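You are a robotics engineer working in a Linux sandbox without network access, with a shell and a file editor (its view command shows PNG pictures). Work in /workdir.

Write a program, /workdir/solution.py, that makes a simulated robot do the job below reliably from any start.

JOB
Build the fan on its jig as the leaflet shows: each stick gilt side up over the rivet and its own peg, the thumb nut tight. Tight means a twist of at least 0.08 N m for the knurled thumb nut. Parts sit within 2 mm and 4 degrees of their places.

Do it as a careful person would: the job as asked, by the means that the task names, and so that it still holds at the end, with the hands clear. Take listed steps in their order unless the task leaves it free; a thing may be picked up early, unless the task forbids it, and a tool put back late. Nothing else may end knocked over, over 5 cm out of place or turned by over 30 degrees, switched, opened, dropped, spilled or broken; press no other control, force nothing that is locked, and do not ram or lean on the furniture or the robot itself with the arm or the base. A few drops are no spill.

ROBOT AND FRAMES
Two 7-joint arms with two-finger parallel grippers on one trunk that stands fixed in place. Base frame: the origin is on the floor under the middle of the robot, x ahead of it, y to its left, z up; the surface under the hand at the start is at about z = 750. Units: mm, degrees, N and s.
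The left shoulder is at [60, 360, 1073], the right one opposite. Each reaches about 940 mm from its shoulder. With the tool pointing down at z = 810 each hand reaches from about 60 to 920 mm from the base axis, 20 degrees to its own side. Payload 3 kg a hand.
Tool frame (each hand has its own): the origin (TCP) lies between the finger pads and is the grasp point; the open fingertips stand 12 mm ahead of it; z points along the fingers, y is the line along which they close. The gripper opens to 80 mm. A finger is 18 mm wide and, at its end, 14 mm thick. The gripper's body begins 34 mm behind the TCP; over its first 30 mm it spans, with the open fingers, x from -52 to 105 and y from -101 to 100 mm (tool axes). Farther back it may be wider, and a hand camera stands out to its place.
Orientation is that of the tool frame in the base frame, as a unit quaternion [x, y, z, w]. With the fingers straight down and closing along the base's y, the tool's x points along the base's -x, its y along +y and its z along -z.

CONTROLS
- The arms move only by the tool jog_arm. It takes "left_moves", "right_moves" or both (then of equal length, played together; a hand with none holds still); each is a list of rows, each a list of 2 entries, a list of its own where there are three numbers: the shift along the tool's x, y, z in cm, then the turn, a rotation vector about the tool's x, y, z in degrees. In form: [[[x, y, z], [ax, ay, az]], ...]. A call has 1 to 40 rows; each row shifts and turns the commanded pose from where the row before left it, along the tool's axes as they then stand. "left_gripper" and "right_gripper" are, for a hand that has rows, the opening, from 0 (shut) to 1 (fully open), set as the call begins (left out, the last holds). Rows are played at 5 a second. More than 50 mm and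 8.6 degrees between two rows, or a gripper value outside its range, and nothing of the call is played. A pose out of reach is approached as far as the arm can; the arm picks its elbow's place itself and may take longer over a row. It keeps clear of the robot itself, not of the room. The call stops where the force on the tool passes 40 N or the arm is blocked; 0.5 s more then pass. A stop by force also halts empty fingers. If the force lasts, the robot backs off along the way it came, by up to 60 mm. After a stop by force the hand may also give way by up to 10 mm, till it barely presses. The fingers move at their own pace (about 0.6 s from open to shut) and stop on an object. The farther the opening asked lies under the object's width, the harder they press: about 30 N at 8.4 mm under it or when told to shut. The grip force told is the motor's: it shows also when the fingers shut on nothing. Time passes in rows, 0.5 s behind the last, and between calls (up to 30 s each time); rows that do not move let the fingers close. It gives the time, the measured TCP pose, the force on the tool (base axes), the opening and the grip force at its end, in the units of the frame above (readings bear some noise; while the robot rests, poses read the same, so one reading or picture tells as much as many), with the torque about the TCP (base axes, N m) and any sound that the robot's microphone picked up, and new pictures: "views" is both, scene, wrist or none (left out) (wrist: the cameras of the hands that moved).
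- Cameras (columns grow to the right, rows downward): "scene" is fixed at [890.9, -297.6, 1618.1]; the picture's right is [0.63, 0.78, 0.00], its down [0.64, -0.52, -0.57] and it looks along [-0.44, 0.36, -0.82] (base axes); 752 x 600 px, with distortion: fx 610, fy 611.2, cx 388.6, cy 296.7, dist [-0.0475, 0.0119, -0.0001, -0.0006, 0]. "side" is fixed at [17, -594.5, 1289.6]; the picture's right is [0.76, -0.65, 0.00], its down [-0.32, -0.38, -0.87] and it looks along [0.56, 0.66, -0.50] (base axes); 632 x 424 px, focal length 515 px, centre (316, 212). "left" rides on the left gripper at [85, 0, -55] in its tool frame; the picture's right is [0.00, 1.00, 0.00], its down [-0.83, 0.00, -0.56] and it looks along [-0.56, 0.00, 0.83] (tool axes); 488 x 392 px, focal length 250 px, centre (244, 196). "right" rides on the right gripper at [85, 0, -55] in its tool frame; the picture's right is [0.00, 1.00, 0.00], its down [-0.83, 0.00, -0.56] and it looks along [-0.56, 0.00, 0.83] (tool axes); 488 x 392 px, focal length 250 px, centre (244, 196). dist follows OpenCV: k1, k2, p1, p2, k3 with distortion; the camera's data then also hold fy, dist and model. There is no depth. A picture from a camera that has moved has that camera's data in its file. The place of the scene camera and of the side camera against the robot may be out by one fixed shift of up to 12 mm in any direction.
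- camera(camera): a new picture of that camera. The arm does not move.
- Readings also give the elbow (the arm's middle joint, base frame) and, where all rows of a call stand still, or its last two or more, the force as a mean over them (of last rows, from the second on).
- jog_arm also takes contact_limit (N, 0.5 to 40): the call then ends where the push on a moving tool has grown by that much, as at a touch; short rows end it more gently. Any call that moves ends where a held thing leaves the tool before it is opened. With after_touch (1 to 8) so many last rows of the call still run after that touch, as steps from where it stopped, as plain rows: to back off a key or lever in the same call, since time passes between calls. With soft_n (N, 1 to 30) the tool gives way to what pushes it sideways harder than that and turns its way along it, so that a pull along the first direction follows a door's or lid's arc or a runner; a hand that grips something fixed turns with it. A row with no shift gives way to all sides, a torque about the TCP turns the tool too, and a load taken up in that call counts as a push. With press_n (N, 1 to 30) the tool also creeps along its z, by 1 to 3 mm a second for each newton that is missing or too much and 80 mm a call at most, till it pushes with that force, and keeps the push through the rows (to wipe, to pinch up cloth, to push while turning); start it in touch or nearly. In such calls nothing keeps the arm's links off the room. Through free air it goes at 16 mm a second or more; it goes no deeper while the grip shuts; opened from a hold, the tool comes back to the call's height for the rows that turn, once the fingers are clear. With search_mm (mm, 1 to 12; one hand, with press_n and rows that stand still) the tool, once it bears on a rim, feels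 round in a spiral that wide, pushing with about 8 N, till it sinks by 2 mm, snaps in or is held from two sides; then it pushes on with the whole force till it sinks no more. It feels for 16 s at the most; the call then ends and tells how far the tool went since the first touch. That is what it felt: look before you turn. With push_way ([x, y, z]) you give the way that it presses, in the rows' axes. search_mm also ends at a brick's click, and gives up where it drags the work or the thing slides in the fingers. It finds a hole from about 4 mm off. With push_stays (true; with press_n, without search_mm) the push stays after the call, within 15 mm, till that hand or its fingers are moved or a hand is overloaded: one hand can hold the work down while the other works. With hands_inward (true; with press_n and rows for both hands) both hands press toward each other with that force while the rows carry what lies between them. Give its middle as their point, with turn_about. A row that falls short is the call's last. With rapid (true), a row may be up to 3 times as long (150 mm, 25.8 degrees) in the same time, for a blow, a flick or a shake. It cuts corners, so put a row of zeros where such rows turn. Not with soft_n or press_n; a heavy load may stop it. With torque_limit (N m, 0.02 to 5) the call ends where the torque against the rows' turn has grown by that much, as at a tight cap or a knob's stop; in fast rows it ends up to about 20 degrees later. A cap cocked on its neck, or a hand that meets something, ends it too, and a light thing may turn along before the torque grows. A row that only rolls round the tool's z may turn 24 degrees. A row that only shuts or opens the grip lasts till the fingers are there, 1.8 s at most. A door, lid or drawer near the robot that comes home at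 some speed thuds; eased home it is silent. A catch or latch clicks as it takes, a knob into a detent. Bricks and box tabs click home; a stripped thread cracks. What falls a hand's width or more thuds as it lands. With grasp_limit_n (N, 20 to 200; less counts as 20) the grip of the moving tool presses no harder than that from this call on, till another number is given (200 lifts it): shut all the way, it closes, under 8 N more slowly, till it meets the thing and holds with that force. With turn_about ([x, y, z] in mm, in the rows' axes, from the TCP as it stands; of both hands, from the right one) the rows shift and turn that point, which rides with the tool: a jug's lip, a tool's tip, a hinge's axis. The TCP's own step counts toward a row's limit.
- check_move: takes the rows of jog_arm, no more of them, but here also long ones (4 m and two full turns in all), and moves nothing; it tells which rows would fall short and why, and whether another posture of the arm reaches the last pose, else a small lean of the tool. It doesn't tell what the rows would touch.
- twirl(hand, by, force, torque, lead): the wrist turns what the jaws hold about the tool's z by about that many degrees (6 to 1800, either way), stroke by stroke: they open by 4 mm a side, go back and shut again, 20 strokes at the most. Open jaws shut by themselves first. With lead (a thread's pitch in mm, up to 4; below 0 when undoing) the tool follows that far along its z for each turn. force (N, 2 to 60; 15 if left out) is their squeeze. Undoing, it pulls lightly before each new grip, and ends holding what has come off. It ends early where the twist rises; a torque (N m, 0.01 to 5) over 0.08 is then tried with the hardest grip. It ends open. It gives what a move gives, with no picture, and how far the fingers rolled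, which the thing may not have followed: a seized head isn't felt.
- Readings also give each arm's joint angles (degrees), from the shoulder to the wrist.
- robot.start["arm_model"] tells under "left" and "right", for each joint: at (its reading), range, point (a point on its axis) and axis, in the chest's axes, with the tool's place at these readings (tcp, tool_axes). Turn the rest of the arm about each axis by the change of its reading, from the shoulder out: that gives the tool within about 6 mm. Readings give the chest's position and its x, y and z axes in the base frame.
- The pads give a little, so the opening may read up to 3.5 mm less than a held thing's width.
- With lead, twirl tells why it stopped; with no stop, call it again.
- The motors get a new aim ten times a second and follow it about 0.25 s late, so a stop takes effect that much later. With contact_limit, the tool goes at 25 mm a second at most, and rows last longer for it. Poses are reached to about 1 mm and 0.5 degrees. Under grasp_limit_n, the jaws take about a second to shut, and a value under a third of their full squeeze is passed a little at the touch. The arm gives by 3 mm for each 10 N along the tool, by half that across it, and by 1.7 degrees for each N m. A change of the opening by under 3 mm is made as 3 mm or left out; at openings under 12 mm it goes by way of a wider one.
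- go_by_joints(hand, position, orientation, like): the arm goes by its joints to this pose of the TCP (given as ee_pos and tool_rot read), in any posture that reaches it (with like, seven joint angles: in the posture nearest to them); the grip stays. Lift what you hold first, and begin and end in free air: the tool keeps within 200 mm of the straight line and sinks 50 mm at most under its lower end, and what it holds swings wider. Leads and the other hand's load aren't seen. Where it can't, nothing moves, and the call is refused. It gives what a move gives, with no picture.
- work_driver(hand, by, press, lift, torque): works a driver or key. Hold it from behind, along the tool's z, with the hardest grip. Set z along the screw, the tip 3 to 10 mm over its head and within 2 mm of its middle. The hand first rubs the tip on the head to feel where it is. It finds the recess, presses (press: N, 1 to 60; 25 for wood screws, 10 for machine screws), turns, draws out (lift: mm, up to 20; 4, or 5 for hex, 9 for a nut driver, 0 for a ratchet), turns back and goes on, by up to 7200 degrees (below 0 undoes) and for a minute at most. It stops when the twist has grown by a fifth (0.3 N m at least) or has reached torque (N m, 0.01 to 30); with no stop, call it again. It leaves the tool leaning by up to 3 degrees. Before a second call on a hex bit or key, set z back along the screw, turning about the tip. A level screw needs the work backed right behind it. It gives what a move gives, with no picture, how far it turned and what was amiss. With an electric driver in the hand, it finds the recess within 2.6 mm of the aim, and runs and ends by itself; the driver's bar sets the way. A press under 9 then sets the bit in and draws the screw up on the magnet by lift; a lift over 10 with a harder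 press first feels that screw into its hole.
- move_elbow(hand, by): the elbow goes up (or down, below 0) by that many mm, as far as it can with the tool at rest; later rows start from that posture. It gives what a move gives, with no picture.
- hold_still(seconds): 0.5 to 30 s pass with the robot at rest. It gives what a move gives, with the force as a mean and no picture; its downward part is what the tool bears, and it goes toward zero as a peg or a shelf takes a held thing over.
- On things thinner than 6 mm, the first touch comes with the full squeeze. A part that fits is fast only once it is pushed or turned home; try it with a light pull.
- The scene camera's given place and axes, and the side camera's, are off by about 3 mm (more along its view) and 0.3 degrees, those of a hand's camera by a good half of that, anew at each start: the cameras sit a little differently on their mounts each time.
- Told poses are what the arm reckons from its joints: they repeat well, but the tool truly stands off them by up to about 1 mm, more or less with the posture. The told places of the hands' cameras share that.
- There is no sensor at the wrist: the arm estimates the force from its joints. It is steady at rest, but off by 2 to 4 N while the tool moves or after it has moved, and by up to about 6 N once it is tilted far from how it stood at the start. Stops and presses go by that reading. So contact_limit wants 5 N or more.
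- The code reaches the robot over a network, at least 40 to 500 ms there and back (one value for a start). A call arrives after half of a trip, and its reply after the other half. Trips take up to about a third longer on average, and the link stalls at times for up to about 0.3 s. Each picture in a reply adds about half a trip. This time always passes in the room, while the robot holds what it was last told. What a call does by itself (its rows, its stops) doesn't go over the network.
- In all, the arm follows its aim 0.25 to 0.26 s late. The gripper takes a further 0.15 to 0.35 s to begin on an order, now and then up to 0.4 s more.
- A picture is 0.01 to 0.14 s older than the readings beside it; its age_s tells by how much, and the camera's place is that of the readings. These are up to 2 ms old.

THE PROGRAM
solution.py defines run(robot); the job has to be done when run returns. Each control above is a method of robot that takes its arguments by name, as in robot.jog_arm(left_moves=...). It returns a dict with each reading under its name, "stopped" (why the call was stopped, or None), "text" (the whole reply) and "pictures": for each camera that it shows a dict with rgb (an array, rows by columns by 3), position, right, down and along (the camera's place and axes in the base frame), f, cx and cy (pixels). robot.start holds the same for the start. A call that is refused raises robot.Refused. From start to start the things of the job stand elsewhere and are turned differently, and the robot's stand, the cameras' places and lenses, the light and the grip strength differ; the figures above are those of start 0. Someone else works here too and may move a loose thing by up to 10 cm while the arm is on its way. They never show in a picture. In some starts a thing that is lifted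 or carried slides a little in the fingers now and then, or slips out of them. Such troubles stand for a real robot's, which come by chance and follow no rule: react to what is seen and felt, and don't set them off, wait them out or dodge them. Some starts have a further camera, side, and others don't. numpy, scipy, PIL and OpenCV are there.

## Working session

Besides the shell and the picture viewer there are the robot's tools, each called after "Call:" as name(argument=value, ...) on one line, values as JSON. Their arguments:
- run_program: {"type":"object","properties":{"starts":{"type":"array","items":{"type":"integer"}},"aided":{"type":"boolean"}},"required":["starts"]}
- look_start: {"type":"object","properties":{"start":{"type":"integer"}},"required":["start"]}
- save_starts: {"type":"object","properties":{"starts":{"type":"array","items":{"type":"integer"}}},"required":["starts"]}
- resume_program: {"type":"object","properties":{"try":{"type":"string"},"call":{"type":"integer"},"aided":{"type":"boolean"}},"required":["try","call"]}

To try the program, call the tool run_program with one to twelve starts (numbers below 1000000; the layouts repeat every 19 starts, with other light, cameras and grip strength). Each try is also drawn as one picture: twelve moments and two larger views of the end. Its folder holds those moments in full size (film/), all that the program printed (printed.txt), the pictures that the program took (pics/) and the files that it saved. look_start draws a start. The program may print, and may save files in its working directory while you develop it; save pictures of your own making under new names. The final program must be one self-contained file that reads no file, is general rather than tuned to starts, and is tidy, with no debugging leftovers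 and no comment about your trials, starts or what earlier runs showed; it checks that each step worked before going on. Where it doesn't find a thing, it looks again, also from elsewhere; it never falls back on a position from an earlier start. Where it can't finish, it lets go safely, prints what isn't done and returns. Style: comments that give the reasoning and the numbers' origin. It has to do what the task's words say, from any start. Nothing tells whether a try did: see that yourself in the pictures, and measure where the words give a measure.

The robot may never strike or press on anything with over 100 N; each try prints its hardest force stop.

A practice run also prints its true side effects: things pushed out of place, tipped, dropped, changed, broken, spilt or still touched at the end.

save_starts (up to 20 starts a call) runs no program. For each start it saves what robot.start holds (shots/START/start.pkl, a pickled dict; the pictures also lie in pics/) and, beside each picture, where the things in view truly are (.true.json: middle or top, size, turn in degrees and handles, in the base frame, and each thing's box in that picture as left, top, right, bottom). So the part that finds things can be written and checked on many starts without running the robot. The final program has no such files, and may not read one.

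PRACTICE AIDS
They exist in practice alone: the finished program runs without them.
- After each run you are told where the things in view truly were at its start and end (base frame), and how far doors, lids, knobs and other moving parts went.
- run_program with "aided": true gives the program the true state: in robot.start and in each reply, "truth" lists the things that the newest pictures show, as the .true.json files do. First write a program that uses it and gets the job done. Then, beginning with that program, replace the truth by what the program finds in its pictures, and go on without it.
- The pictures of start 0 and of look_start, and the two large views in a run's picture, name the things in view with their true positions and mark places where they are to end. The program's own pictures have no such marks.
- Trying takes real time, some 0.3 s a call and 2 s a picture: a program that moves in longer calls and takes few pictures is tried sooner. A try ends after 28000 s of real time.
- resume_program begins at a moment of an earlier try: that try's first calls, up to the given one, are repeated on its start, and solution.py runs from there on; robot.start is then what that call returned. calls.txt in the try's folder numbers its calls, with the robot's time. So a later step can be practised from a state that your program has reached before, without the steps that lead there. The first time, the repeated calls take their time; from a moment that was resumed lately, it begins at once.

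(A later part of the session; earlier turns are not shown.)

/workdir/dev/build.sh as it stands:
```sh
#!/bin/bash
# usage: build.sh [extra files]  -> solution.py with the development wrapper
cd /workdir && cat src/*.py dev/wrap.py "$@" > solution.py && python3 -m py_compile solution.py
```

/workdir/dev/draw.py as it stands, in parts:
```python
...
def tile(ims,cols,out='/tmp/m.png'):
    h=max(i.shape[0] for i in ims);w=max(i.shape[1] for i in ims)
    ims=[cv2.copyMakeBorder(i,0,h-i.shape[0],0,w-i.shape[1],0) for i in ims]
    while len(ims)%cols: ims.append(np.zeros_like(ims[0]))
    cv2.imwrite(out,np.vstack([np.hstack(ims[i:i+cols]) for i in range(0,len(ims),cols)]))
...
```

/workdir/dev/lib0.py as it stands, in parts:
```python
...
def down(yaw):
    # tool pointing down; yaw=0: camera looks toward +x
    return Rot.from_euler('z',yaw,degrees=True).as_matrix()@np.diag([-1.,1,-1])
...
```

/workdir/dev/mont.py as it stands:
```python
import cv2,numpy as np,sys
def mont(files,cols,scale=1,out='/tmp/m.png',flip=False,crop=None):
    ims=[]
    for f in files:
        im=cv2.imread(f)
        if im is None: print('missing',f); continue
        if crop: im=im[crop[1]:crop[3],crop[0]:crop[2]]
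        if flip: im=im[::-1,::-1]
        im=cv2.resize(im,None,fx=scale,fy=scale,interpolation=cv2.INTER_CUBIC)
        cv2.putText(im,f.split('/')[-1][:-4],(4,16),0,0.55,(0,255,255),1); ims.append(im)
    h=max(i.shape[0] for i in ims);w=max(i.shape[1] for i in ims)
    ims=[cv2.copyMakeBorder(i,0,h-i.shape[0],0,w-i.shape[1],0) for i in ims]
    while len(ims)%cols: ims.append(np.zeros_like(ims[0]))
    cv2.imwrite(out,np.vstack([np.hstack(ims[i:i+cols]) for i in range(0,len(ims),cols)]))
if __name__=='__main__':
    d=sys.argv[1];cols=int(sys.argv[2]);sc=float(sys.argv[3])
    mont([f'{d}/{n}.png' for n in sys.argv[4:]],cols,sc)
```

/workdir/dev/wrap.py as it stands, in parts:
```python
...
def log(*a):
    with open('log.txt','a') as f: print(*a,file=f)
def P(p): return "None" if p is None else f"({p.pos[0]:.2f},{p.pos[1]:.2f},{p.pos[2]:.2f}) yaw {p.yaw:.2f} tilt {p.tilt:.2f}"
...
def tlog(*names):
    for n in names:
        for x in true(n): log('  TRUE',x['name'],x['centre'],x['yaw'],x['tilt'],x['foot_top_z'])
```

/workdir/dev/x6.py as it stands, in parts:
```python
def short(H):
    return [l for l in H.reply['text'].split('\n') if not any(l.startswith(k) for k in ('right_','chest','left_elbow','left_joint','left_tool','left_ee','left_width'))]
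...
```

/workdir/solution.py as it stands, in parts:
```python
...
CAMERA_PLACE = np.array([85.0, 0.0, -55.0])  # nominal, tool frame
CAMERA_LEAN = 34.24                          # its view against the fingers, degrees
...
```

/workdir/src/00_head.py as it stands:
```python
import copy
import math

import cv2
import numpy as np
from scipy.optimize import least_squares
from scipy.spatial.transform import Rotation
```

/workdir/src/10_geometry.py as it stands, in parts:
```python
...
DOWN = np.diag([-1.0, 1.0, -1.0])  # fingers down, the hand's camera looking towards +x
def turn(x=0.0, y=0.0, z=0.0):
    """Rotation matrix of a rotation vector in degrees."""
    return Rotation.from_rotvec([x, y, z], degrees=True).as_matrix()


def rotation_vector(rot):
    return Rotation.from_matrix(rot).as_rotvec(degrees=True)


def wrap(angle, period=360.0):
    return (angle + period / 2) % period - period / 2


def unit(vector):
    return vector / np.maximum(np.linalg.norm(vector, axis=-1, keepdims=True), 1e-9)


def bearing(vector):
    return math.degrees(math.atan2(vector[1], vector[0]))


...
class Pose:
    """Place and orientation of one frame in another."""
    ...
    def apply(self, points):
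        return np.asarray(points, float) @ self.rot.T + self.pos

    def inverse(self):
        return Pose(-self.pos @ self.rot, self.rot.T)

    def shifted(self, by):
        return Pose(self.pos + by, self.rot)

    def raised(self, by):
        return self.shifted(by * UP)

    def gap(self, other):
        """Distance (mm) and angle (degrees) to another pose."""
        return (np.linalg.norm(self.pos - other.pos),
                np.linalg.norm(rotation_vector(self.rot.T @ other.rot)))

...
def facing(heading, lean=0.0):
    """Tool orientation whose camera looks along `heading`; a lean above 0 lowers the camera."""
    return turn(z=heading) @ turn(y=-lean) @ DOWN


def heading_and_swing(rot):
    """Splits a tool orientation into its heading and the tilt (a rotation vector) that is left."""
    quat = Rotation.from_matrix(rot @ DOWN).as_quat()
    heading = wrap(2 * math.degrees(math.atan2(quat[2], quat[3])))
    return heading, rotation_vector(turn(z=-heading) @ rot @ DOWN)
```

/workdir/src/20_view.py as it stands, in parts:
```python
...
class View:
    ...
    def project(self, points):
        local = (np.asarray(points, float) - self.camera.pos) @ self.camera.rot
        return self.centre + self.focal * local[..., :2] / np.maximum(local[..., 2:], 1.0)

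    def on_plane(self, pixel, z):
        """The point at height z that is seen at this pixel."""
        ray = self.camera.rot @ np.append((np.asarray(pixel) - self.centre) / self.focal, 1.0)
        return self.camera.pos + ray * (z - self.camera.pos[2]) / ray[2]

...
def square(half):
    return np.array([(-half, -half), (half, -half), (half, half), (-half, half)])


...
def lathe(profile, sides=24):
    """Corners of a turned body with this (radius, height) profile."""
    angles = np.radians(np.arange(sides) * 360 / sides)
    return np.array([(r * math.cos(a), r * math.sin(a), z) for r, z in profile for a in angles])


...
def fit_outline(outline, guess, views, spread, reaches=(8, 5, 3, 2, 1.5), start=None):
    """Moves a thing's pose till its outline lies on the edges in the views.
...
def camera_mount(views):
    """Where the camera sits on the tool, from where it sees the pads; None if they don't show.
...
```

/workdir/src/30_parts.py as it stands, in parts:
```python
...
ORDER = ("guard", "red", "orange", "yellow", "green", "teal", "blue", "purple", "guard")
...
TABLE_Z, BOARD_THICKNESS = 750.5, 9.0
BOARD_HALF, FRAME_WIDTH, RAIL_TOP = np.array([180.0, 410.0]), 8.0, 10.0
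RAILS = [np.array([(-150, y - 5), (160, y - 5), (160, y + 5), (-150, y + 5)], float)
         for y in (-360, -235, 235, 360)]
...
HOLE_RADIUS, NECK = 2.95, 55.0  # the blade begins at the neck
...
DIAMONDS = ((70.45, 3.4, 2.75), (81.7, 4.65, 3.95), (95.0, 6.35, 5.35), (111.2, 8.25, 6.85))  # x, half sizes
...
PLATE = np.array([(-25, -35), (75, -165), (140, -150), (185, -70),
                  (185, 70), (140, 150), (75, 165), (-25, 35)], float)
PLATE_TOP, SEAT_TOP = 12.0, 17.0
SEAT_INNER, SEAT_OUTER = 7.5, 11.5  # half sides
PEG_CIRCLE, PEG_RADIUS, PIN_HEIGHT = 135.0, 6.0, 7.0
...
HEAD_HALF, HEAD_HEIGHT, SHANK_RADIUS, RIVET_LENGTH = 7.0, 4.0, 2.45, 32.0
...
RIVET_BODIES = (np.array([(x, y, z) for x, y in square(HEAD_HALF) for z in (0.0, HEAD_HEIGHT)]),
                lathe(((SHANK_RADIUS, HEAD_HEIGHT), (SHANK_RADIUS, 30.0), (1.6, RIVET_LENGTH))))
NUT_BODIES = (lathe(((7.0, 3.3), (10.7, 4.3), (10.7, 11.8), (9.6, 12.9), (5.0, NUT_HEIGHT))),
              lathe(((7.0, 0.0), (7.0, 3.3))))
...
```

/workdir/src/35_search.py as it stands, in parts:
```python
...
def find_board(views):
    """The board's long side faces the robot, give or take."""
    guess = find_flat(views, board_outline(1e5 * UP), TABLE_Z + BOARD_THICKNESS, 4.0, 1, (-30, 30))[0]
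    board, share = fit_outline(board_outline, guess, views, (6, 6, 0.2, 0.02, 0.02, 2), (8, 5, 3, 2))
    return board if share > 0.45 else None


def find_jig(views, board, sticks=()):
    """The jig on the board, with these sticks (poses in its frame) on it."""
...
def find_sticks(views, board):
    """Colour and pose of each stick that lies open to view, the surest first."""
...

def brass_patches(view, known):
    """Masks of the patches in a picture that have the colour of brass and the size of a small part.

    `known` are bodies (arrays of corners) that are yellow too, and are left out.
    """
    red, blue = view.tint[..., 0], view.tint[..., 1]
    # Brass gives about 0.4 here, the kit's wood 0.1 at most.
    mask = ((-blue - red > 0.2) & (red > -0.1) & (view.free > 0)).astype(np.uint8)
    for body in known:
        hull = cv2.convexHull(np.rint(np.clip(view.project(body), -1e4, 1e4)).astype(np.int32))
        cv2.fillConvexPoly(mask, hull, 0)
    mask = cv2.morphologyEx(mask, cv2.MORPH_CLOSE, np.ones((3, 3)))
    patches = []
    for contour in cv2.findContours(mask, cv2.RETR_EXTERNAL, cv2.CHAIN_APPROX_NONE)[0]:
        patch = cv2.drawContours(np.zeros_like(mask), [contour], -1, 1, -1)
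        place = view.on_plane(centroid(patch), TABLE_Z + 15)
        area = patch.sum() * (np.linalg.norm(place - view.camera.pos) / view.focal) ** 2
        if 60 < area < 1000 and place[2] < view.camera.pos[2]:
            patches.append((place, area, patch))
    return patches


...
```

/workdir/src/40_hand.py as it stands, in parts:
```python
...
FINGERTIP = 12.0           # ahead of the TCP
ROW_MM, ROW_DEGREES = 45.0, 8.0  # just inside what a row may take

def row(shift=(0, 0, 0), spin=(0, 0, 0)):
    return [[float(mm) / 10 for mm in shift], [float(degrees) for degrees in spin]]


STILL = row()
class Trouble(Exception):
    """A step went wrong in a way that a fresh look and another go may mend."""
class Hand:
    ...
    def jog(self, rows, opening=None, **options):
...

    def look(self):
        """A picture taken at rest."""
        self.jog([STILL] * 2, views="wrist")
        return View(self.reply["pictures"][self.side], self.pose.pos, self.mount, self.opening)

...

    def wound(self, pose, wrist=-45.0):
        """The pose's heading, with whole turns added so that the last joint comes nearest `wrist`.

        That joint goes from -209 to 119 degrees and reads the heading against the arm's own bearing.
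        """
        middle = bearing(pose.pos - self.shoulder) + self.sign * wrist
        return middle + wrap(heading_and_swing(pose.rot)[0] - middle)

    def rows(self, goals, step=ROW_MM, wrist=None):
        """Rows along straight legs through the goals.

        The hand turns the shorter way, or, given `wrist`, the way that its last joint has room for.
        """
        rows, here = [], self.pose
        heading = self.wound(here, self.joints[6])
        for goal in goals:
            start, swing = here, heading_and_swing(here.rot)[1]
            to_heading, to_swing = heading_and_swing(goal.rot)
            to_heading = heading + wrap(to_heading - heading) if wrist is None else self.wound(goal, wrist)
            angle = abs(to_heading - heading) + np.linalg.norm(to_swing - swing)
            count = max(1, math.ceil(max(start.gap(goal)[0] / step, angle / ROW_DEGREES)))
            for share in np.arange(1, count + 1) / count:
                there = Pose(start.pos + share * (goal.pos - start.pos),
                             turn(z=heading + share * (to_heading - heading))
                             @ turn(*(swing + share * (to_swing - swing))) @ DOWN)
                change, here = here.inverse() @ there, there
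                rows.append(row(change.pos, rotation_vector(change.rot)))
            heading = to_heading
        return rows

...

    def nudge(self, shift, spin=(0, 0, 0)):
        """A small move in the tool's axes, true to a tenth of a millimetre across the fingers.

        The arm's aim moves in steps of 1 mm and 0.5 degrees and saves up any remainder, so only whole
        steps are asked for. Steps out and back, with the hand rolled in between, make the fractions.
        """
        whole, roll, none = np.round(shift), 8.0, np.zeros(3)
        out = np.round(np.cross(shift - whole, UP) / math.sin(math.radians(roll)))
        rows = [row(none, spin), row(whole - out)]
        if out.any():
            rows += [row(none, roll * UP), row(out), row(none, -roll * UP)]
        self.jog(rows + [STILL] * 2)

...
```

```bash
cd /workdir; python3 - <<'EOF'
s=open('src/35_search.py').read()
a=s.index('def brass_patches')
s=s[:a]+'''def covered(view, bodies):
    """Mask of what these convex bodies (arrays of corners) cover in a picture."""
    mask = np.zeros_like(view.free)
    for body in bodies:
        pixels = np.rint(8 * np.clip(view.project(body), -1e4, 1e4)).astype(np.int32)
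        cv2.fillPoly(mask, [cv2.convexHull(pixels)], 1, shift=3)
    return mask


def centroid(mask):
    moments = cv2.moments(mask)
    return np.array([moments["m10"], moments["m01"]]) / max(moments["m00"], 1)


def brass_patches(view, known):
    """Place and mask of each patch in a picture that has the colour of brass and a small part's size.

    `known` are bodies that are yellow too, and are left out.
    """
    red, blue = view.tint[..., 0], view.tint[..., 1]
    # Brass gives about 0.4 here, the kit's wood 0.1 at most.
    mask = (-blue - red > 0.2) & (red > -0.1) & (view.free > 0)
    mask &= cv2.dilate(covered(view, known), np.ones((3, 3))) == 0
    mask = cv2.morphologyEx(mask.astype(np.uint8), cv2.MORPH_CLOSE, np.ones((3, 3)))
    patches = []
    for contour in cv2.findContours(mask, cv2.RETR_EXTERNAL, cv2.CHAIN_APPROX_NONE)[0]:
        patch = cv2.drawContours(np.zeros_like(mask), [contour], -1, 1, -1)
        place = view.on_plane(centroid(patch), TABLE_Z + 15)
        depth = (place - view.camera.pos) @ view.camera.rot[:, 2]
        if depth > 0 and 80 < patch.sum() * (depth / view.focal) ** 2 < 900:
            patches.append((place, patch))
    return patches


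def recognise(view, patch, ground):
    """Which small part a brass patch shows and how it lies: (part, pose), or None.

    `ground(point)` is the height of what a thing lies on there.
    """
    pixel = centroid(patch)
    floors = {round(ground(view.on_plane(pixel, TABLE_Z + height))) for height in (7, 16, 28)}
    guesses = []
    for part, floor in itertools.product((RIVET, NUT), floors):
        for rot in part.rests:
            corners = np.vstack(part.bodies) @ rot.T
            middle = (corners.min(axis=0) + corners.max(axis=0)) / 2
            z = floor + middle[2] - corners[:, 2].min()
            pose = Pose(view.on_plane(pixel, z) - middle, rot)
            shape = covered(view, [pose.apply(body) for body in part.bodies])
            pose = pose.shifted(view.on_plane(pixel, z) - view.on_plane(centroid(shape), z))
            shape = covered(view, [pose.apply(body) for body in part.bodies]) & view.free
            guesses.append((np.sum(shape & patch) / np.sum(shape | patch), part, pose))
    fits = []
    for overlap, part, guess in sorted(guesses, key=lambda item: -item[0])[:10]:
        pose, share = fit_resting(part, guess, view)
        fits.append((share + overlap, part, pose))
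    return sorted(fits, key=lambda item: -item[0])


def fit_resting(part, guess, view):
    """Fits a small part that lies on something: it is free to slide and turn, but hardly to tip."""
    upright = Pose(guess.apply(part.middle))
    inner = upright.inverse() @ guess

    def outline(eye):
        edges = part.outline(inner.inverse().apply(eye))
        return np.column_stack([inner.apply(edges[:, :3]), edges[:, 3:6] @ inner.rot.T,
                                edges[:, 6:9] @ inner.rot.T, edges[:, 9]])

    pose, share = fit_outline(outline, upright, [view], (3, 3, 0.4, 1, 1, 8), (5, 3, 2, 1.5))
    return pose @ inner, share
'''
open('src/35_search.py','w').write(s)
s=open('src/00_head.py').read().replace("import math","import itertools\nimport math").replace("import copy","import collections\nimport copy")
open('src/00_head.py','w').write(s)
s=open('src/30_parts.py').read()
s+='''

# A small part: its convex bodies, its outline, its middle and the orientations it can rest in.
Part = collections.namedtuple("Part", "name bodies outline middle rests")
RIVET = Part("rivet", RIVET_BODIES, rivet_outline, np.array([0, 0, 10.0]),
             [turn(z=yaw) for yaw in range(0, 90, 15)]
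             + [turn(z=yaw) @ turn(y=99) for yaw in range(0, 360, 10)])
NUT = Part("nut", NUT_BODIES, nut_outline, np.array([0, 0, 8.0]),
           [np.eye(3), turn(y=180)] + [turn(z=yaw) @ turn(y=90) for yaw in range(0, 360, 15)])
'''
open('src/30_parts.py','w').write(s)

s=open('src/40_hand.py').read()
a=s.index('    def rows(self, goals'); b=s.index('    def nudge')
s=s[:a]+'''    def rows(self, goals, step=ROW_MM, unwind=None):
        """Rows along straight legs through the goals.

        The hand turns the shorter way. Only on the leg numbered `unwind` does it go the way round
        that leaves the last joint the most room at the last goal.
        """
        rows, here = [], self.pose
        heading = self.wound(here, self.joints[6])
        for leg, goal in enumerate(goals):
            start, swing = here, heading_and_swing(here.rot)[1]
            to_heading, to_swing = heading_and_swing(goal.rot)
            near = self.wound(goals[-1]) if leg == unwind else heading
            to_heading = near + wrap(to_heading - near)
            angle = abs(to_heading - heading) + np.linalg.norm(to_swing - swing)
            count = max(1, math.ceil(max(start.gap(goal)[0] / step,
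                                         angle / ROW_DEGREES / max(step / ROW_MM, 1))))
            for share in np.arange(1, count + 1) / count:
                there = Pose(start.pos + share * (goal.pos - start.pos),
                             turn(z=heading + share * (to_heading - heading))
                             @ turn(*(swing + share * (to_swing - swing))) @ DOWN)
                change, here = here.inverse() @ there, there
                rows.append(row(change.pos, rotation_vector(change.rot)))
            heading = to_heading
        return rows

    def reaches(self, goals, unwind=None):
        reply = self.robot.check_move(**{f"{self.side}_moves": self.rows(goals, 4 * ROW_MM, unwind)})
        log('    check',reply['text'][:300],{k:v for k,v in reply.items() if k not in('text','truth','pictures')} if 'row' not in reply['text'] else '')
        return "row" not in str(reply.get(f"{self.side} hand would fall short"))

    def move(self, *goals, step=ROW_MM, unwind=None, **options):
        self.jog(self.rows(goals, step, unwind) + [STILL] * 2, **options)

'''+s[b:]
s=s.replace('''    def look(self):''','''    def strain(self, pose):
        """How far (degrees) the last joint would stand from the middle of its range at a pose."""
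        return abs(self.sign * (self.wound(pose) - bearing(pose.pos - self.shoulder)) - WRIST_MIDDLE)

    def look(self):''').replace("wrist=-45.0","wrist=WRIST_MIDDLE").replace("ROW_MM, ROW_DEGREES =","WRIST_MIDDLE = -45.0       # of the last joint's range, -209 to 119 degrees\nROW_MM, ROW_DEGREES =").replace("That joint goes from -209 to 119 degrees and reads","That joint reads")
open('src/40_hand.py','w').write(s)
EOF
cat > src/45_room.py <<'EOF'


# ----------------------------------------------------------------------------------------------
# What lies where, and how much room that leaves a hand
# ----------------------------------------------------------------------------------------------

# Heights are known to a millimetre, places to several, so room overhead counts four times.
HEADROOM = 4.0

# The lower corners and edges of the gripper's body, the block behind it, the camera and the wrist.
HAND_BODY = np.array([(x, y, z) for x in (-22, 22) for y in range(-104, 105, 26) for z in (-32, -66, -110)]
                     + [(-54, y, z) for y in (-20, 0, 20) for z in (-43, -85)]
                     + [(x, y, z) for x, z in ((60, -50), (100, -48), (115, -69)) for y in (-17, 17)]
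                     + list(lathe(((46, -110), (46, -170)), 8)), float)


def finger_points(opening):
    """The fingertips, over the whole of their way from this opening to a small part."""
    return np.array([(x, side * y, z) for x in (-9, 0, 9) for side in (1, -1) for z in (FINGERTIP, -5)
                     for y in np.linspace(8, opening / 2 + 14, 4)])


def block(pose, corners, top):
    """An upright convex block as planes; the largest of their values at a point is its distance."""
    corners = pose.apply(np.column_stack([corners, np.zeros(len(corners))]))[:, :2]
    normals = unit(np.roll(corners, -1, axis=0) - corners)[:, ::-1] * [1, -1]
    sides = np.column_stack([normals, np.zeros(len(corners)), -np.sum(normals * corners, axis=1)])
    return np.vstack([sides, [0, 0, HEADROOM, -HEADROOM * top]])


def wall(point, normal):
    return np.append(normal, -np.dot(point, normal))[None]


def distance_to(blocks, points):
    return np.min([np.max(points @ planes[:, :3].T + planes[:, 3], axis=-1) for planes in blocks], axis=0)


STICK_PIECES = (np.array([(-12, -8), (NECK, -8), (NECK, 8), (-12, 8)]),
                np.array([(NECK, -7), (152, -23), (175, -13), (175, 13), (152, 23), (NECK, 7)]))


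class Room:
    def __init__(self, board, jig):
        self.board, self.jig = board, jig
        self.sticks = []  # colour and pose of the loose sticks
        self.laid = []    # poses, in the jig's frame, of the sticks that are on it
        self.spots = []   # where small brass things lie

    @property
    def felt(self):
        return self.board.pos[2]

    def stick_poses(self):
        return [pose for _, pose in self.sticks] + [self.jig @ place for place in self.laid]

    def floors(self):
        """What a small part can lie on."""
        blocks = [np.array([[0, 0, HEADROOM, -HEADROOM * (self.felt - BOARD_THICKNESS)]]),
                  block(self.board, square(1.0) * BOARD_HALF, self.felt),
                  block(self.jig, PLATE, self.jig.pos[2] + PLATE_TOP)]
        blocks += [block(self.board, rail, self.felt + RAIL_TOP) for rail in RAILS]
        return blocks + [block(pose, piece, pose.apply([(x, y, 0) for x, y in piece])[:, 2].max())
                         for pose in self.stick_poses() for piece in STICK_PIECES]

    def ground(self, point):
        return max(-planes[-1, 3] / HEADROOM for planes in self.floors()
                   if np.all(planes[:-1, :2] @ point[:2] + planes[:-1, 3] < 0))

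    def obstacles(self, wanted=None):
        """All that a hand has to keep clear of, but for the small part at the place `wanted`."""
        blocks = self.floors()
        blocks.append(block(self.jig, square(SEAT_OUTER), self.jig.pos[2] + SEAT_FLOOR + RIVET_LENGTH))
        for shoulder in map(peg_shoulder, range(len(ORDER))):
            blocks.append(block(self.jig, square(PEG_RADIUS) + shoulder[:2],
                                self.jig.pos[2] + shoulder[2] + PIN_HEIGHT))
        blocks += [block(Pose(spot), square(12.0), self.ground(spot) + RIVET_LENGTH) for spot in self.spots
                   if wanted is None or np.linalg.norm((spot - wanted)[:2]) > 15]
        # The leaflet leans back behind the board, and furniture may stand close to its ends.
        blocks.append(wall(self.board.apply((BOARD_HALF[0] + 20, 0, -BOARD_THICKNESS)),
                           self.board.rot @ turn(y=27) @ (-1, 0, 0)))
        return blocks + [wall(self.board.apply((0, side * (BOARD_HALF[1] + 25), 0)),
                              self.board.rot @ (0, -side, 0)) for side in (1, -1)]

    def clearance(self, tools, opening, wanted=None):
        """The least room, in mm, that each of these tool poses leaves.

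        The fingers always come close to what they pick from, so the body's room counts on from there.
        """
        blocks = self.obstacles(wanted)
        fingers, body = (distance_to(blocks, np.array([tool.apply(points) for tool in tools])).min(axis=1)
                         for points in (finger_points(opening), HAND_BODY))
        return np.where(fingers < 4, np.minimum(fingers, body), np.minimum(body, 20))

    def yellow_things(self):
        """Bodies that could be taken for a brass part: the pegs, the seat and the sticks' blades."""
        bodies = [self.jig.apply(lathe(((9, PLATE_TOP - shoulder[2]), (9, 0), (4, PIN_HEIGHT + 2)), 8) + shoulder)
                  for shoulder in map(peg_shoulder, range(len(ORDER)))]
        bodies.append(self.jig.apply([(x, y, z) for x, y in square(SEAT_OUTER + 2) for z in (PLATE_TOP, SEAT_TOP)]))
        colours = [colour for colour, _ in self.sticks] + list(ORDER)
        for colour, pose in zip(colours, self.stick_poses()):
            margin = 1.15 if colour == "yellow" else 0.0
            blade = [(152 + 1.1 * (x - 152), margin * y, 0) for x, y in STICK_PIECES[1]]
            bodies.append(pose.apply(blade + [(x, y, 0) for x, _, half in DIAMONDS for y in (-half, half)]))
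        return bodies

    def on_table(self, point):
        """Whether a point lies on the board or on the strip of table around it."""
        return np.all(np.abs(self.board.inverse().apply(point)[:2]) < BOARD_HALF + (55, 40))

    def turning_room(self, pose):
        """The nearest pose at which a hand with a stick in it can turn right round."""
        local = self.board.inverse().apply(pose.pos)
        local[:2] = np.clip(local[:2], (-110, -280), (60, 280))
        return Pose(self.board.apply(local), pose.rot)
EOF
sed -i 's/^PLATE_TOP, SEAT_TOP = 12.0, 17.0/PLATE_TOP, SEAT_FLOOR, SEAT_TOP = 12.0, 14.0, 17.0/' src/30_parts.py
cat > src/50_job.py <<'EOF'


# ----------------------------------------------------------------------------------------------
# The job
# ----------------------------------------------------------------------------------------------

# From here the hand cameras, looking straight down, cover the table within the arms' reach.
SURVEY = {"right": ((620, -220), (420, -220)), "left": ((620, 420), (620, 100), (420, 100), (420, 420))}
SURVEY_HEIGHT = 1090.0
LOOK_HEIGHT = 48.0  # of the TCP over its grasp, for the last look at a part


def overhead(x, y, z):
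    """The tool pose that has the camera at this place, looking straight down."""
    rot = facing(0, -CAMERA_LEAN)
    return Pose((x, y, z) - rot @ CAMERA_PLACE, rot)


def fingertip_depth(rot):
    """How far the fingertips' lowest corner lies under the TCP."""
    return -(finger_points(0) @ rot[2]).min()


class Builder:
    def __init__(self, robot):
        self.robot = robot
        self.hands = [Hand(robot, "left"), Hand(robot, "right")]
        self.room = None

    # -- getting about ---------------------------------------------------------------------------

    def route(self, hand, goal, hang=FINGERTIP):
        """Up, across and down to a goal, turning where there is room; leg 2 is the turn.

        `hang` is how far the load hangs under the TCP. It is carried low, so that a fall is short.
        """
        height = self.room.felt + SEAT_FLOOR + RIVET_LENGTH + 10 + hang
        start, end = (pose.raised(max(0.0, height - pose.pos[2])) for pose in (hand.pose, goal))
        turning = abs(hand.wound(goal) - hand.wound(hand.pose, hand.joints[6])) > 10 or start.gap(end)[1] > 10
        if turning or abs(start.pos[2] - end.pos[2]) > 60:
            return [start, self.room.turning_room(start), self.room.turning_room(end), end, goal]
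        return [start, start, end, end, goal]

    def travel(self, hand, goal, hang=FINGERTIP, **options):
        hand.move(*self.route(hand, goal, hang), unwind=2, **options)
        if hand.stopped or hand.pose.gap(goal)[0] > 5 or hand.pose.gap(goal)[1] > 3:
            raise Trouble(f"the {hand.side} hand did not get there: {hand.stopped}")

    def park(self, hand):
        place = self.room.board.apply((0, hand.sign * (BOARD_HALF[1] + 10), 0))
        goal = Pose((420, place[1], 1050), facing(0))
        if hand.pose.gap(goal)[0] > 20:
            hand.move(*self.route(hand, goal), unwind=2)

    def by_nearness(self, point):
        """The hands in the order of their distance from a point, each with the other out of its way."""
        for hand in sorted(self.hands, key=lambda hand: np.linalg.norm(hand.shoulder - point)):
            self.park(next(other for other in self.hands if other is not hand))
            yield hand

    def choose(self, point, tools, merits, hands=None, hang=FINGERTIP):
        """The hand, and the number of the best of these tool poses that it reaches."""
        for hand in hands or self.by_nearness(point):
            strain = np.array([hand.strain(tool) for tool in tools])
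            order = np.argsort(strain / 100 + np.maximum(strain - 135, 0) / 3 - merits)
            for index in order[merits[order] > 1][:8]:
                if hand.reaches(self.route(hand, tools[index], hang), unwind=2):
                    return hand, index
        raise Trouble("no hand can get there")

    # -- looking round ---------------------------------------------------------------------------

    def survey(self, shift=(0, 0)):
        views = []
        for hand in reversed(self.hands):
            own = []
            for place in SURVEY[hand.side]:
                hand.move(overhead(*np.add(place, shift), SURVEY_HEIGHT), unwind=0)
                own.append(hand.look())
            if hand.mount is CAMERA_PLACE:
                hand.mount = camera_mount(own)
            for view in own:
                view.camera.pos = view.tool.apply(hand.mount)
            views += own
        board = find_board(views)
        jig = find_jig(views, board)
        self.room = room = Room(board, jig)
        room.sticks = find_sticks(views, board)
        room.spots = []
        for view in views:
            for place, _ in brass_patches(view, room.yellow_things()):
                if room.on_table(place) and all(np.linalg.norm(place - spot) > 20 for spot in room.spots):
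                    room.spots.append(place)
        log('SURVEY',P(board),P(jig),[c for c,_ in room.sticks],room.spots,[h.mount for h in self.hands])

    # -- the rivet and the nut -------------------------------------------------------------------

    def grasps_at(self, point, floor, headings, leans):
        """Tool poses with the fingertips just over the floor and a point between the pads."""
        rots = [facing(heading, lean) for heading in headings for lean in leans]
        return [Pose((*(point - 3 * rot[:, 2])[:2], floor + 1.8 + fingertip_depth(rot)), rot) for rot in rots]
EOF
cat > dev/s2.py <<'EOF'
def run(robot):
    B=Builder(robot); B.survey()
    for spot in B.room.spots:
        tools=[t.raised(LOOK_HEIGHT) for t in B.grasps_at(spot,B.room.ground(spot),range(0,360,15),(0,20))]
        merits=B.room.clearance([t.raised(-LOOK_HEIGHT) for t in tools],36,spot)*np.tile([1,.5],24)
        log('merits',merits.round())
        hand,i=B.choose(spot,tools,merits)
        B.travel(hand,tools[i],opening=36)
        v=hand.look()
        _pickle.dump(B.room.__dict__|dict(board=B.room.board.__dict__,jig=B.room.jig.__dict__,sticks=[(c,p.__dict__) for c,p in B.room.sticks]),open('room.pkl','wb'))
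        for place,patch in brass_patches(v,B.room.yellow_things()):
            fits=recognise(v,patch,B.room.ground)
            log('patch',place,[(round(s,2),p.name,P(q)) for s,p,q in fits[:3]])
        tlog('nut','rivet')
EOF
dev/build.sh dev/s2.py
```

```text
(no output)
```

Call:
run_program(starts=[46,50,55,39], aided=true)

```text
start 46: the program ran to its end; ended at 41 s after 19 calls; force stops 0; side effects: none; picture: runs/020_start46/film.png
truly, at the start (base frame, mm): fan jig middle [543.0, 100.0, 780.0], turned -90.0 degrees; fan rivet middle [347.0, 225.0, 775.0], turned -90.0 degrees; fan guard stick middle [423.0, 397.0, 770.0], turned 90.0 degrees; red fan stick middle [588.0, -196.0, 770.0], turned -90.0 degrees; orange fan stick middle [553.0, 397.0, 770.0], turned 90.0 degrees; yellow fan stick middle [393.0, -196.0, 770.0], turned -90.0 degrees; green fan stick middle [653.0, -196.0, 770.0], turned -90.0 degrees; teal fan stick middle [488.0, 397.0, 770.0], turned 90.0 degrees; blue fan stick middle [458.0, -196.0, 770.0], turned -90.0 degrees; purple fan stick middle [618.0, 397.0, 770.0], turned 90.0 degrees; fan guard stick middle [523.0, -196.0, 770.0], turned -90.0 degrees; knurled thumb nut middle [326.0, 133.0, 760.0], turned 74.0 degrees; fan kit board middle [518.0, 100.0, 759.0], turned -90.0 degrees; fan leaflet middle [824.0, 89.0, 883.0], turned -93.0 degrees
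truly, at the end (base frame, mm): fan jig middle [543.0, 100.0, 780.0], turned -90.0 degrees; fan rivet middle [347.0, 225.0, 775.0], turned -90.0 degrees; fan guard stick middle [423.0, 397.0, 770.0], turned 90.0 degrees; red fan stick middle [588.0, -196.0, 770.0], turned -90.0 degrees; orange fan stick middle [553.0, 397.0, 770.0], turned 90.0 degrees; yellow fan stick middle [393.0, -196.0, 770.0], turned -90.0 degrees; green fan stick middle [653.0, -196.0, 770.0], turned -90.0 degrees; teal fan stick middle [488.0, 397.0, 770.0], turned 90.0 degrees; blue fan stick middle [458.0, -196.0, 770.0], turned -90.0 degrees; purple fan stick middle [618.0, 397.0, 770.0], turned 90.0 degrees; fan guard stick middle [523.0, -196.0, 770.0], turned -90.0 degrees; knurled thumb nut middle [326.0, 133.0, 760.0], turned 74.0 degrees; fan kit board middle [518.0, 100.0, 759.0], turned -90.0 degrees

start 50: the program crashed; ended at 31 s after 14 calls; force stops 0; side effects: none; picture: runs/020_start50/film.png
truly, at the start (base frame, mm): fan jig middle [474.0, 52.0, 780.0], turned -17.0 degrees; fan rivet middle [274.0, -166.0, 766.0], turned -81.0 degrees; fan guard stick middle [373.0, 347.0, 770.0], turned 90.0 degrees; red fan stick middle [538.0, -246.0, 770.0], turned -90.0 degrees; orange fan stick middle [503.0, 347.0, 770.0], turned 90.0 degrees; yellow fan stick middle [343.0, -246.0, 770.0], turned -90.0 degrees; green fan stick middle [603.0, -246.0, 770.0], turned -90.0 degrees; teal fan stick middle [438.0, 347.0, 770.0], turned 90.0 degrees; blue fan stick middle [408.0, -246.0, 770.0], turned -90.0 degrees; purple fan stick middle [568.0, 347.0, 770.0], turned 90.0 degrees; fan guard stick middle [473.0, -246.0, 770.0], turned -90.0 degrees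; knurled thumb nut middle [257.0, -131.0, 757.0], turned -104.0 degrees; fan kit board middle [468.0, 50.0, 759.0], turned -90.0 degrees; fan leaflet middle [781.0, -20.0, 883.0], turned -91.0 degrees
truly, at the end (base frame, mm): fan jig middle [474.0, 52.0, 780.0], turned -17.0 degrees; fan rivet middle [274.0, -166.0, 766.0], turned -81.0 degrees; fan guard stick middle [373.0, 347.0, 770.0], turned 90.0 degrees; red fan stick middle [538.0, -246.0, 770.0], turned -90.0 degrees; orange fan stick middle [503.0, 347.0, 770.0], turned 90.0 degrees; yellow fan stick middle [343.0, -246.0, 770.0], turned -90.0 degrees; green fan stick middle [603.0, -246.0, 770.0], turned -90.0 degrees; teal fan stick middle [438.0, 347.0, 770.0], turned 90.0 degrees; blue fan stick middle [408.0, -246.0, 770.0], turned -90.0 degrees; purple fan stick middle [568.0, 347.0, 770.0], turned 90.0 degrees; fan guard stick middle [473.0, -246.0, 770.0], turned -90.0 degrees; knurled thumb nut middle [257.0, -131.0, 757.0], turned -104.0 degrees; label roll middle [270.0, 820.0, 925.0], turned 90.0 degrees
Traceback (most recent call last):
  File "solution.py", line 1062, in run
    hand,i=B.choose(spot,tools,merits)
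           ~~~~~~~~^^^^^^^^^^^^^^^^^^^
  File "solution.py", line 988, in choose
    raise Trouble("no hand can get there")
<run_path>.Trouble: no hand can get there

start 55: the program ran to its end; ended at 47 s after 21 calls; force stops 0; side effects: none; picture: runs/020_start55/film.png
truly, at the start (base frame, mm): fan jig middle [493.0, 50.0, 780.0], turned -90.0 degrees; fan rivet middle [306.0, 436.0, 775.0], turned 163.0 degrees; fan guard stick middle [373.0, 347.0, 770.0], turned 90.0 degrees; red fan stick middle [538.0, -246.0, 770.0], turned -90.0 degrees; orange fan stick middle [503.0, 347.0, 770.0], turned 90.0 degrees; yellow fan stick middle [343.0, -246.0, 770.0], turned -90.0 degrees; green fan stick middle [603.0, -246.0, 770.0], turned -90.0 degrees; teal fan stick middle [438.0, 347.0, 770.0], turned 90.0 degrees; blue fan stick middle [408.0, -246.0, 770.0], turned -90.0 degrees; purple fan stick middle [568.0, 347.0, 770.0], turned 90.0 degrees; fan guard stick middle [473.0, -246.0, 770.0], turned -90.0 degrees; knurled thumb nut middle [308.0, 92.0, 766.0], turned -101.0 degrees; fan leaflet middle [786.0, 104.0, 883.0], turned -90.0 degrees; fan kit board middle [468.0, 50.0, 759.0], turned -90.0 degrees
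truly, at the end (base frame, mm): fan jig middle [493.0, 50.0, 780.0], turned -90.0 degrees; fan rivet middle [306.0, 436.0, 775.0], turned 163.0 degrees; fan guard stick middle [373.0, 347.0, 770.0], turned 90.0 degrees; red fan stick middle [538.0, -246.0, 770.0], turned -90.0 degrees; orange fan stick middle [503.0, 347.0, 770.0], turned 90.0 degrees; yellow fan stick middle [343.0, -246.0, 770.0], turned -90.0 degrees; green fan stick middle [603.0, -246.0, 770.0], turned -90.0 degrees; teal fan stick middle [438.0, 347.0, 770.0], turned 90.0 degrees; blue fan stick middle [408.0, -246.0, 770.0], turned -90.0 degrees; purple fan stick middle [568.0, 347.0, 770.0], turned 90.0 degrees; fan guard stick middle [473.0, -246.0, 770.0], turned -90.0 degrees; knurled thumb nut middle [308.0, 92.0, 766.0], turned -101.0 degrees; label roll middle [270.0, 820.0, 925.0], turned 90.0 degrees; fan kit board middle [468.0, 50.0, 759.0], turned -90.0 degrees

start 39: the program ran to its end; ended at 52 s after 20 calls; force stops 0; side effects: none; picture: runs/020_start39/film.png
truly, at the start (base frame, mm): fan jig middle [493.0, 50.0, 780.0], turned -90.0 degrees; fan rivet middle [308.0, 286.0, 775.0], turned -58.0 degrees; fan guard stick middle [373.0, 347.0, 770.0], turned 90.0 degrees; red fan stick middle [538.0, -246.0, 770.0], turned -90.0 degrees; orange fan stick middle [503.0, 347.0, 770.0], turned 90.0 degrees; yellow fan stick middle [343.0, -246.0, 770.0], turned -90.0 degrees; green fan stick middle [603.0, -246.0, 770.0], turned -90.0 degrees; teal fan stick middle [438.0, 347.0, 770.0], turned 90.0 degrees; blue fan stick middle [408.0, -246.0, 770.0], turned -90.0 degrees; purple fan stick middle [568.0, 347.0, 770.0], turned 90.0 degrees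; fan guard stick middle [473.0, -246.0, 770.0], turned -90.0 degrees; knurled thumb nut middle [626.0, -74.0, 766.0], turned 148.0 degrees; fan leaflet middle [789.0, -4.0, 883.0], turned -96.0 degrees; fan kit board middle [468.0, 50.0, 759.0], turned -90.0 degrees
truly, at the end (base frame, mm): fan jig middle [493.0, 50.0, 780.0], turned -90.0 degrees; fan rivet middle [308.0, 286.0, 775.0], turned -58.0 degrees; fan guard stick middle [373.0, 347.0, 770.0], turned 90.0 degrees; red fan stick middle [538.0, -246.0, 770.0], turned -90.0 degrees; orange fan stick middle [503.0, 347.0, 770.0], turned 90.0 degrees; yellow fan stick middle [343.0, -246.0, 770.0], turned -90.0 degrees; green fan stick middle [603.0, -246.0, 770.0], turned -90.0 degrees; teal fan stick middle [438.0, 347.0, 770.0], turned 90.0 degrees; blue fan stick middle [408.0, -246.0, 770.0], turned -90.0 degrees; purple fan stick middle [568.0, 347.0, 770.0], turned 90.0 degrees; fan guard stick middle [473.0, -246.0, 770.0], turned -90.0 degrees; knurled thumb nut middle [626.0, -74.0, 766.0], turned 148.0 degrees; fan kit board middle [468.0, 50.0, 759.0], turned -90.0 degrees
```

```bash
cd /workdir; for d in runs/020_*; do echo == $d; cat $d/printed.txt | tail -5; grep -v "^    [lr] t=" $d/log.txt | grep -v "look v00[1-6]" | cut -c1-330; done
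```

```text
== runs/020_start39
SURVEY (467.38,50.22,758.50) yaw 0.08 tilt 0.01 (412.28,49.84,759.47) yaw 0.20 tilt 0.12 ['red', 'green', 'yellow', 'blue', 'guard', 'teal', 'guard', 'purple', 'orange'] [array([625.36, -72.92, 765.5 ]), array([307.42, 284.66, 765.5 ])] [array([ 85.04,   0.76, -53.19]), array([ 85.96,  -1.26, -55.1 ])]
merits [ 19.  -0.  16.   9.  -1.   4. -17.  -2. -28.  -9. -32. -13. -30. -17. -32. -19. -28. -18. -17. -17. -17. -25. -24. -29. -23. -29. -24. -29. -17. -25. -17. -17. -28. -18. -32. -19. -30. -17. -32.
 -13. -28.  -9. -17.  -2.  -1.   1.  16.   0.]
    check every row is in reach 
  look v007
patch [ 847.71 -155.82  765.5 ] [(np.float64(1.72), 'nut', '(864.20,-154.28,760.79) yaw 62.87 tilt 90.18'), (np.float64(1.67), 'nut', '(862.84,-155.79,760.92) yaw 92.02 tilt 90.17'), (np.float64(1.67), 'nut', '(863.17,-169.49,760.99) yaw -99.25 tilt 90.51')]
patch [792.63 143.81 765.5 ] [(np.float64(1.4), 'rivet', '(805.56,160.08,757.62) yaw -161.24 tilt 100.78'), (np.float64(1.37), 'rivet', '(806.59,160.42,757.35) yaw -155.58 tilt 98.85'), (np.float64(1.35), 'rivet', '(806.51,160.46,757.36) yaw -153.03 tilt 98.92')]
patch [626.65 -72.99 765.5 ] [(np.float64(1.82), 'nut', '(625.66,-72.96,758.91) yaw -2.15 tilt 0.13'), (np.float64(1.7), 'nut', '(615.37,-73.75,769.77) yaw 165.26 tilt 90.32'), (np.float64(1.67), 'nut', '(626.59,-73.00,773.57) yaw 179.50 tilt 179.42')]
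  TRUE knurled thumb nut [626.0, -74.0, 766.0] 148.0 0 [759.0, 773.0]
  TRUE fan rivet [308.0, 286.0, 775.0] -58.0 0 [759.0, 791.0]
merits [ 3.  1.  1.  0. -2. -2. -2. -1. -4. -2. -5. -2. -5. -1. -4. -2. -5. -1. -2.  0. -2.  0.  0.  1.  3. 10.  1.  1. -2.  0. -2.  0. -4. -1. -5. -2. -5. -1. -4. -2. -5. -2. -2. -1. -2. -2.  0. -0.]
    check every row is in reach 
  look v008
patch [-332.6   277.06  765.5 ] [(np.float64(1.39), 'nut', '(-374.57,273.57,761.03) yaw 114.78 tilt 89.96'), (np.float64(1.38), 'nut', '(-375.16,273.46,760.99) yaw -118.82 tilt 90.08'), (np.float64(1.33), 'nut', '(-374.22,286.86,761.01) yaw -102.45 tilt 89.87')]
patch [298.17 286.96 765.5 ] [(np.float64(1.55), 'rivet', '(307.74,286.54,758.93) yaw 30.75 tilt 0.47'), (np.float64(1.47), 'rivet', '(304.53,286.91,759.33) yaw -2.53 tilt 2.98'), (np.float64(1.43), 'rivet', '(305.11,286.79,758.65) yaw 61.12 tilt 1.79')]
  TRUE knurled thumb nut [626.0, -74.0, 766.0] 148.0 0 [759.0, 773.0]
  TRUE fan rivet [308.0, 286.0, 775.0] -58.0 0 [759.0, 791.0]
== runs/020_start46
SURVEY (517.32,100.22,758.71) yaw 0.07 tilt 0.00 (462.42,99.98,760.31) yaw 0.11 tilt 0.05 ['orange', 'blue', 'teal', 'red', 'purple', 'yellow', 'green', 'guard', 'guard'] [array([345.47, 225.68, 765.5 ]), array([326.58, 132.22, 765.5 ])] [array([ 81.33,  -0.06, -51.18]), array([ 85.3 ,   1.27, -55.28])]
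merits [20. 10. 20. 10. 20. 10. 20. 10. 20.  8. 20.  8. 20.  8. 20. 10. 20. 10. 20. 10. 20. 10. 20. 10. 20. 10. 20. 10. 20. 10. 20. 10. 20. 10. 20. 10. 20. 10. 20. 10. 20. 10. 20. 10. 20. 10. 20. 10.]
    check every row is in reach 
  look v007
patch [347.8  222.98 765.5 ] [(np.float64(1.87), 'rivet', '(347.42,224.72,758.71) yaw 1.88 tilt 0.56'), (np.float64(1.81), 'rivet', '(347.43,224.70,758.68) yaw 91.77 tilt 0.54'), (np.float64(1.8), 'rivet', '(347.42,224.73,758.70) yaw 2.05 tilt 0.57')]
  TRUE knurled thumb nut [326.0, 133.0, 760.0] 74.0 84 [746.0, 774.0]
  TRUE fan rivet [347.0, 225.0, 775.0] -90.0 0 [759.0, 791.0]
merits [  2.  -0.  -6.  -2. -13.  -4. -18.  -7. -22.  -8. -23.  -9. -21. -11. -23. -11. -22. -10. -18.  -8. -13.  -5.  -6.  -1.   2.   1.  -6.  -1. -13.  -5. -18.  -8. -22. -10. -23. -11. -21. -11. -23.
  -9. -22.  -8. -18.  -7. -13.  -4.  -6.  -2.]
    check every row is in reach 
  look v008
patch [351.37 230.44 765.5 ] [(np.float64(1.78), 'rivet', '(347.51,225.87,758.77) yaw 88.93 tilt 0.55'), (np.float64(1.78), 'rivet', '(347.51,225.87,758.77) yaw -0.91 tilt 0.54'), (np.float64(1.77), 'rivet', '(347.48,225.86,758.79) yaw -0.68 tilt 0.52')]
patch [321.69 133.24 765.5 ] [(np.float64(1.85), 'nut', '(332.73,133.07,760.59) yaw 169.72 tilt 88.80'), (np.float64(1.82), 'nut', '(332.74,133.03,760.56) yaw 168.59 tilt 88.82'), (np.float64(1.81), 'nut', '(332.72,133.20,760.59) yaw 177.63 tilt 88.93')]
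  TRUE knurled thumb nut [326.0, 133.0, 760.0] 74.0 84 [746.0, 774.0]
  TRUE fan rivet [347.0, 225.0, 775.0] -90.0 0 [759.0, 791.0]
== runs/020_start50
    hand,i=B.choose(spot,tools,merits)
           ~~~~~~~~^^^^^^^^^^^^^^^^^^^
  File "solution.py", line 988, in choose
    raise Trouble("no hand can get there")
<run_path>.Trouble: no hand can get there
SURVEY (466.81,49.12,758.80) yaw 0.03 tilt 0.01 (449.85,-25.53,760.07) yaw 73.02 tilt 0.15 ['blue', 'red', 'yellow', 'green', 'teal', 'guard', 'guard', 'purple', 'orange'] [array([ 277.69, -168.17,  765.5 ]), array([ 259.93, -133.4 ,  765.5 ])] [array([ 86.96,   1.23, -56.41]), array([ 84.64,   0.32, -55.86])]
merits [ -3.  -3.  -8.  -3. -15.  -5. -20.  -8. -23.  -8. -24. -10. -23. -11. -24. -12. -23. -11. -20.  -9. -15.  -6.  -8.  -2.  -3.  -3.  -8.  -3. -15.  -6. -20.  -9. -23. -11. -24. -12. -23. -11. -24.
 -10. -23.  -8. -20.  -8. -15.  -5.  -8.  -2.]
== runs/020_start55
SURVEY (467.93,50.13,758.78) yaw 0.06 tilt 0.01 (412.89,49.96,760.39) yaw 0.06 tilt 0.10 ['yellow', 'red', 'blue', 'green', 'teal', 'guard', 'purple', 'guard', 'orange'] [array([306.46,  86.24, 765.5 ]), array([304.89, 435.94, 765.5 ])] [array([ 84.43,  -1.75, -50.91]), array([ 83.17,  -0.85, -54.6 ])]
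merits [20. 10. 20. 10. 20. 10. 10. 10. -6. 10.  0.  5.  3. -4. 20.  7. 20. 10. 20.  9. 20. -3. 20. -1. 20.  4. 20. 10. 20. 10. 10.  1. -6.  1.  0. 10.  3. 10. 20. 10. 20. 10. 20. 10. 20. 10. 20. 10.]
    check every row is in reach 
  look v007
patch [308.41  90.7  765.5 ] [(np.float64(1.84), 'nut', '(308.12,91.71,758.66) yaw 2.04 tilt 0.60'), (np.float64(1.81), 'nut', '(308.36,90.74,773.22) yaw -176.94 tilt 178.72'), (np.float64(1.72), 'nut', '(305.14,101.33,769.24) yaw 57.03 tilt 90.14')]
  TRUE knurled thumb nut [308.0, 92.0, 766.0] -101.0 0 [759.0, 773.0]
  TRUE fan rivet [306.0, 436.0, 775.0] 163.0 0 [759.0, 791.0]
merits [-55. -28. -57. -27. -52. -23. -40. -15. -22.  -5.  -8.   5.  -5.   7.  -8.   5. -22.  -5. -40. -15. -52. -23. -57. -27. -55. -27. -57. -33. -52. -35. -44. -33. -59. -37. -66. -42. -66. -42. -66.
 -42. -59. -37. -44. -33. -52. -35. -57. -33.]
    check left hand would fall short: row 9 (row 9: joint 4 at its end (1 is at the shoulder); short by 4.0 mm and 0.0 degrees; another posture of the arm reaches the last pose) 
    check left hand would fall short: row 9, 10 (row 9: joint 4 at its end (1 is at the shoulder); short by 32.0 mm and 0.0 degrees; another posture of the arm reaches the last pose) 
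    check every row is in reach 
  look v008
patch [136.63 464.1  765.5 ] [(np.float64(1.23), 'rivet', '(118.86,478.15,757.28) yaw -3.50 tilt 98.78'), (np.float64(1.17), 'rivet', '(119.04,478.10,757.31) yaw -2.12 tilt 98.45'), (np.float64(1.16), 'rivet', '(119.64,476.18,757.66) yaw -28.61 tilt 99.16')]
patch [304.64 442.08 765.5 ] [(np.float64(1.82), 'rivet', '(306.48,436.60,758.69) yaw 72.54 tilt 1.17'), (np.float64(1.79), 'rivet', '(306.43,436.71,758.58) yaw 72.24 tilt 1.17'), (np.float64(1.76), 'rivet', '(306.37,436.95,758.40) yaw -17.32 tilt 1.50')]
  TRUE knurled thumb nut [308.0, 92.0, 766.0] -101.0 0 [759.0, 773.0]
  TRUE fan rivet [306.0, 436.0, 775.0] 163.0 0 [759.0, 791.0]
```

```bash
cd /workdir; python3 - <<'EOF'
import sys; sys.path.insert(0,'dev')
from mont import mont
mont(['runs/020_start46/v007.png','runs/020_start46/v008.png','runs/020_start55/v007.png','runs/020_start55/v008.png','runs/020_start39/v007.png','runs/020_start39/v008.png'],3,1)
EOF
```

```text
(no output)
```

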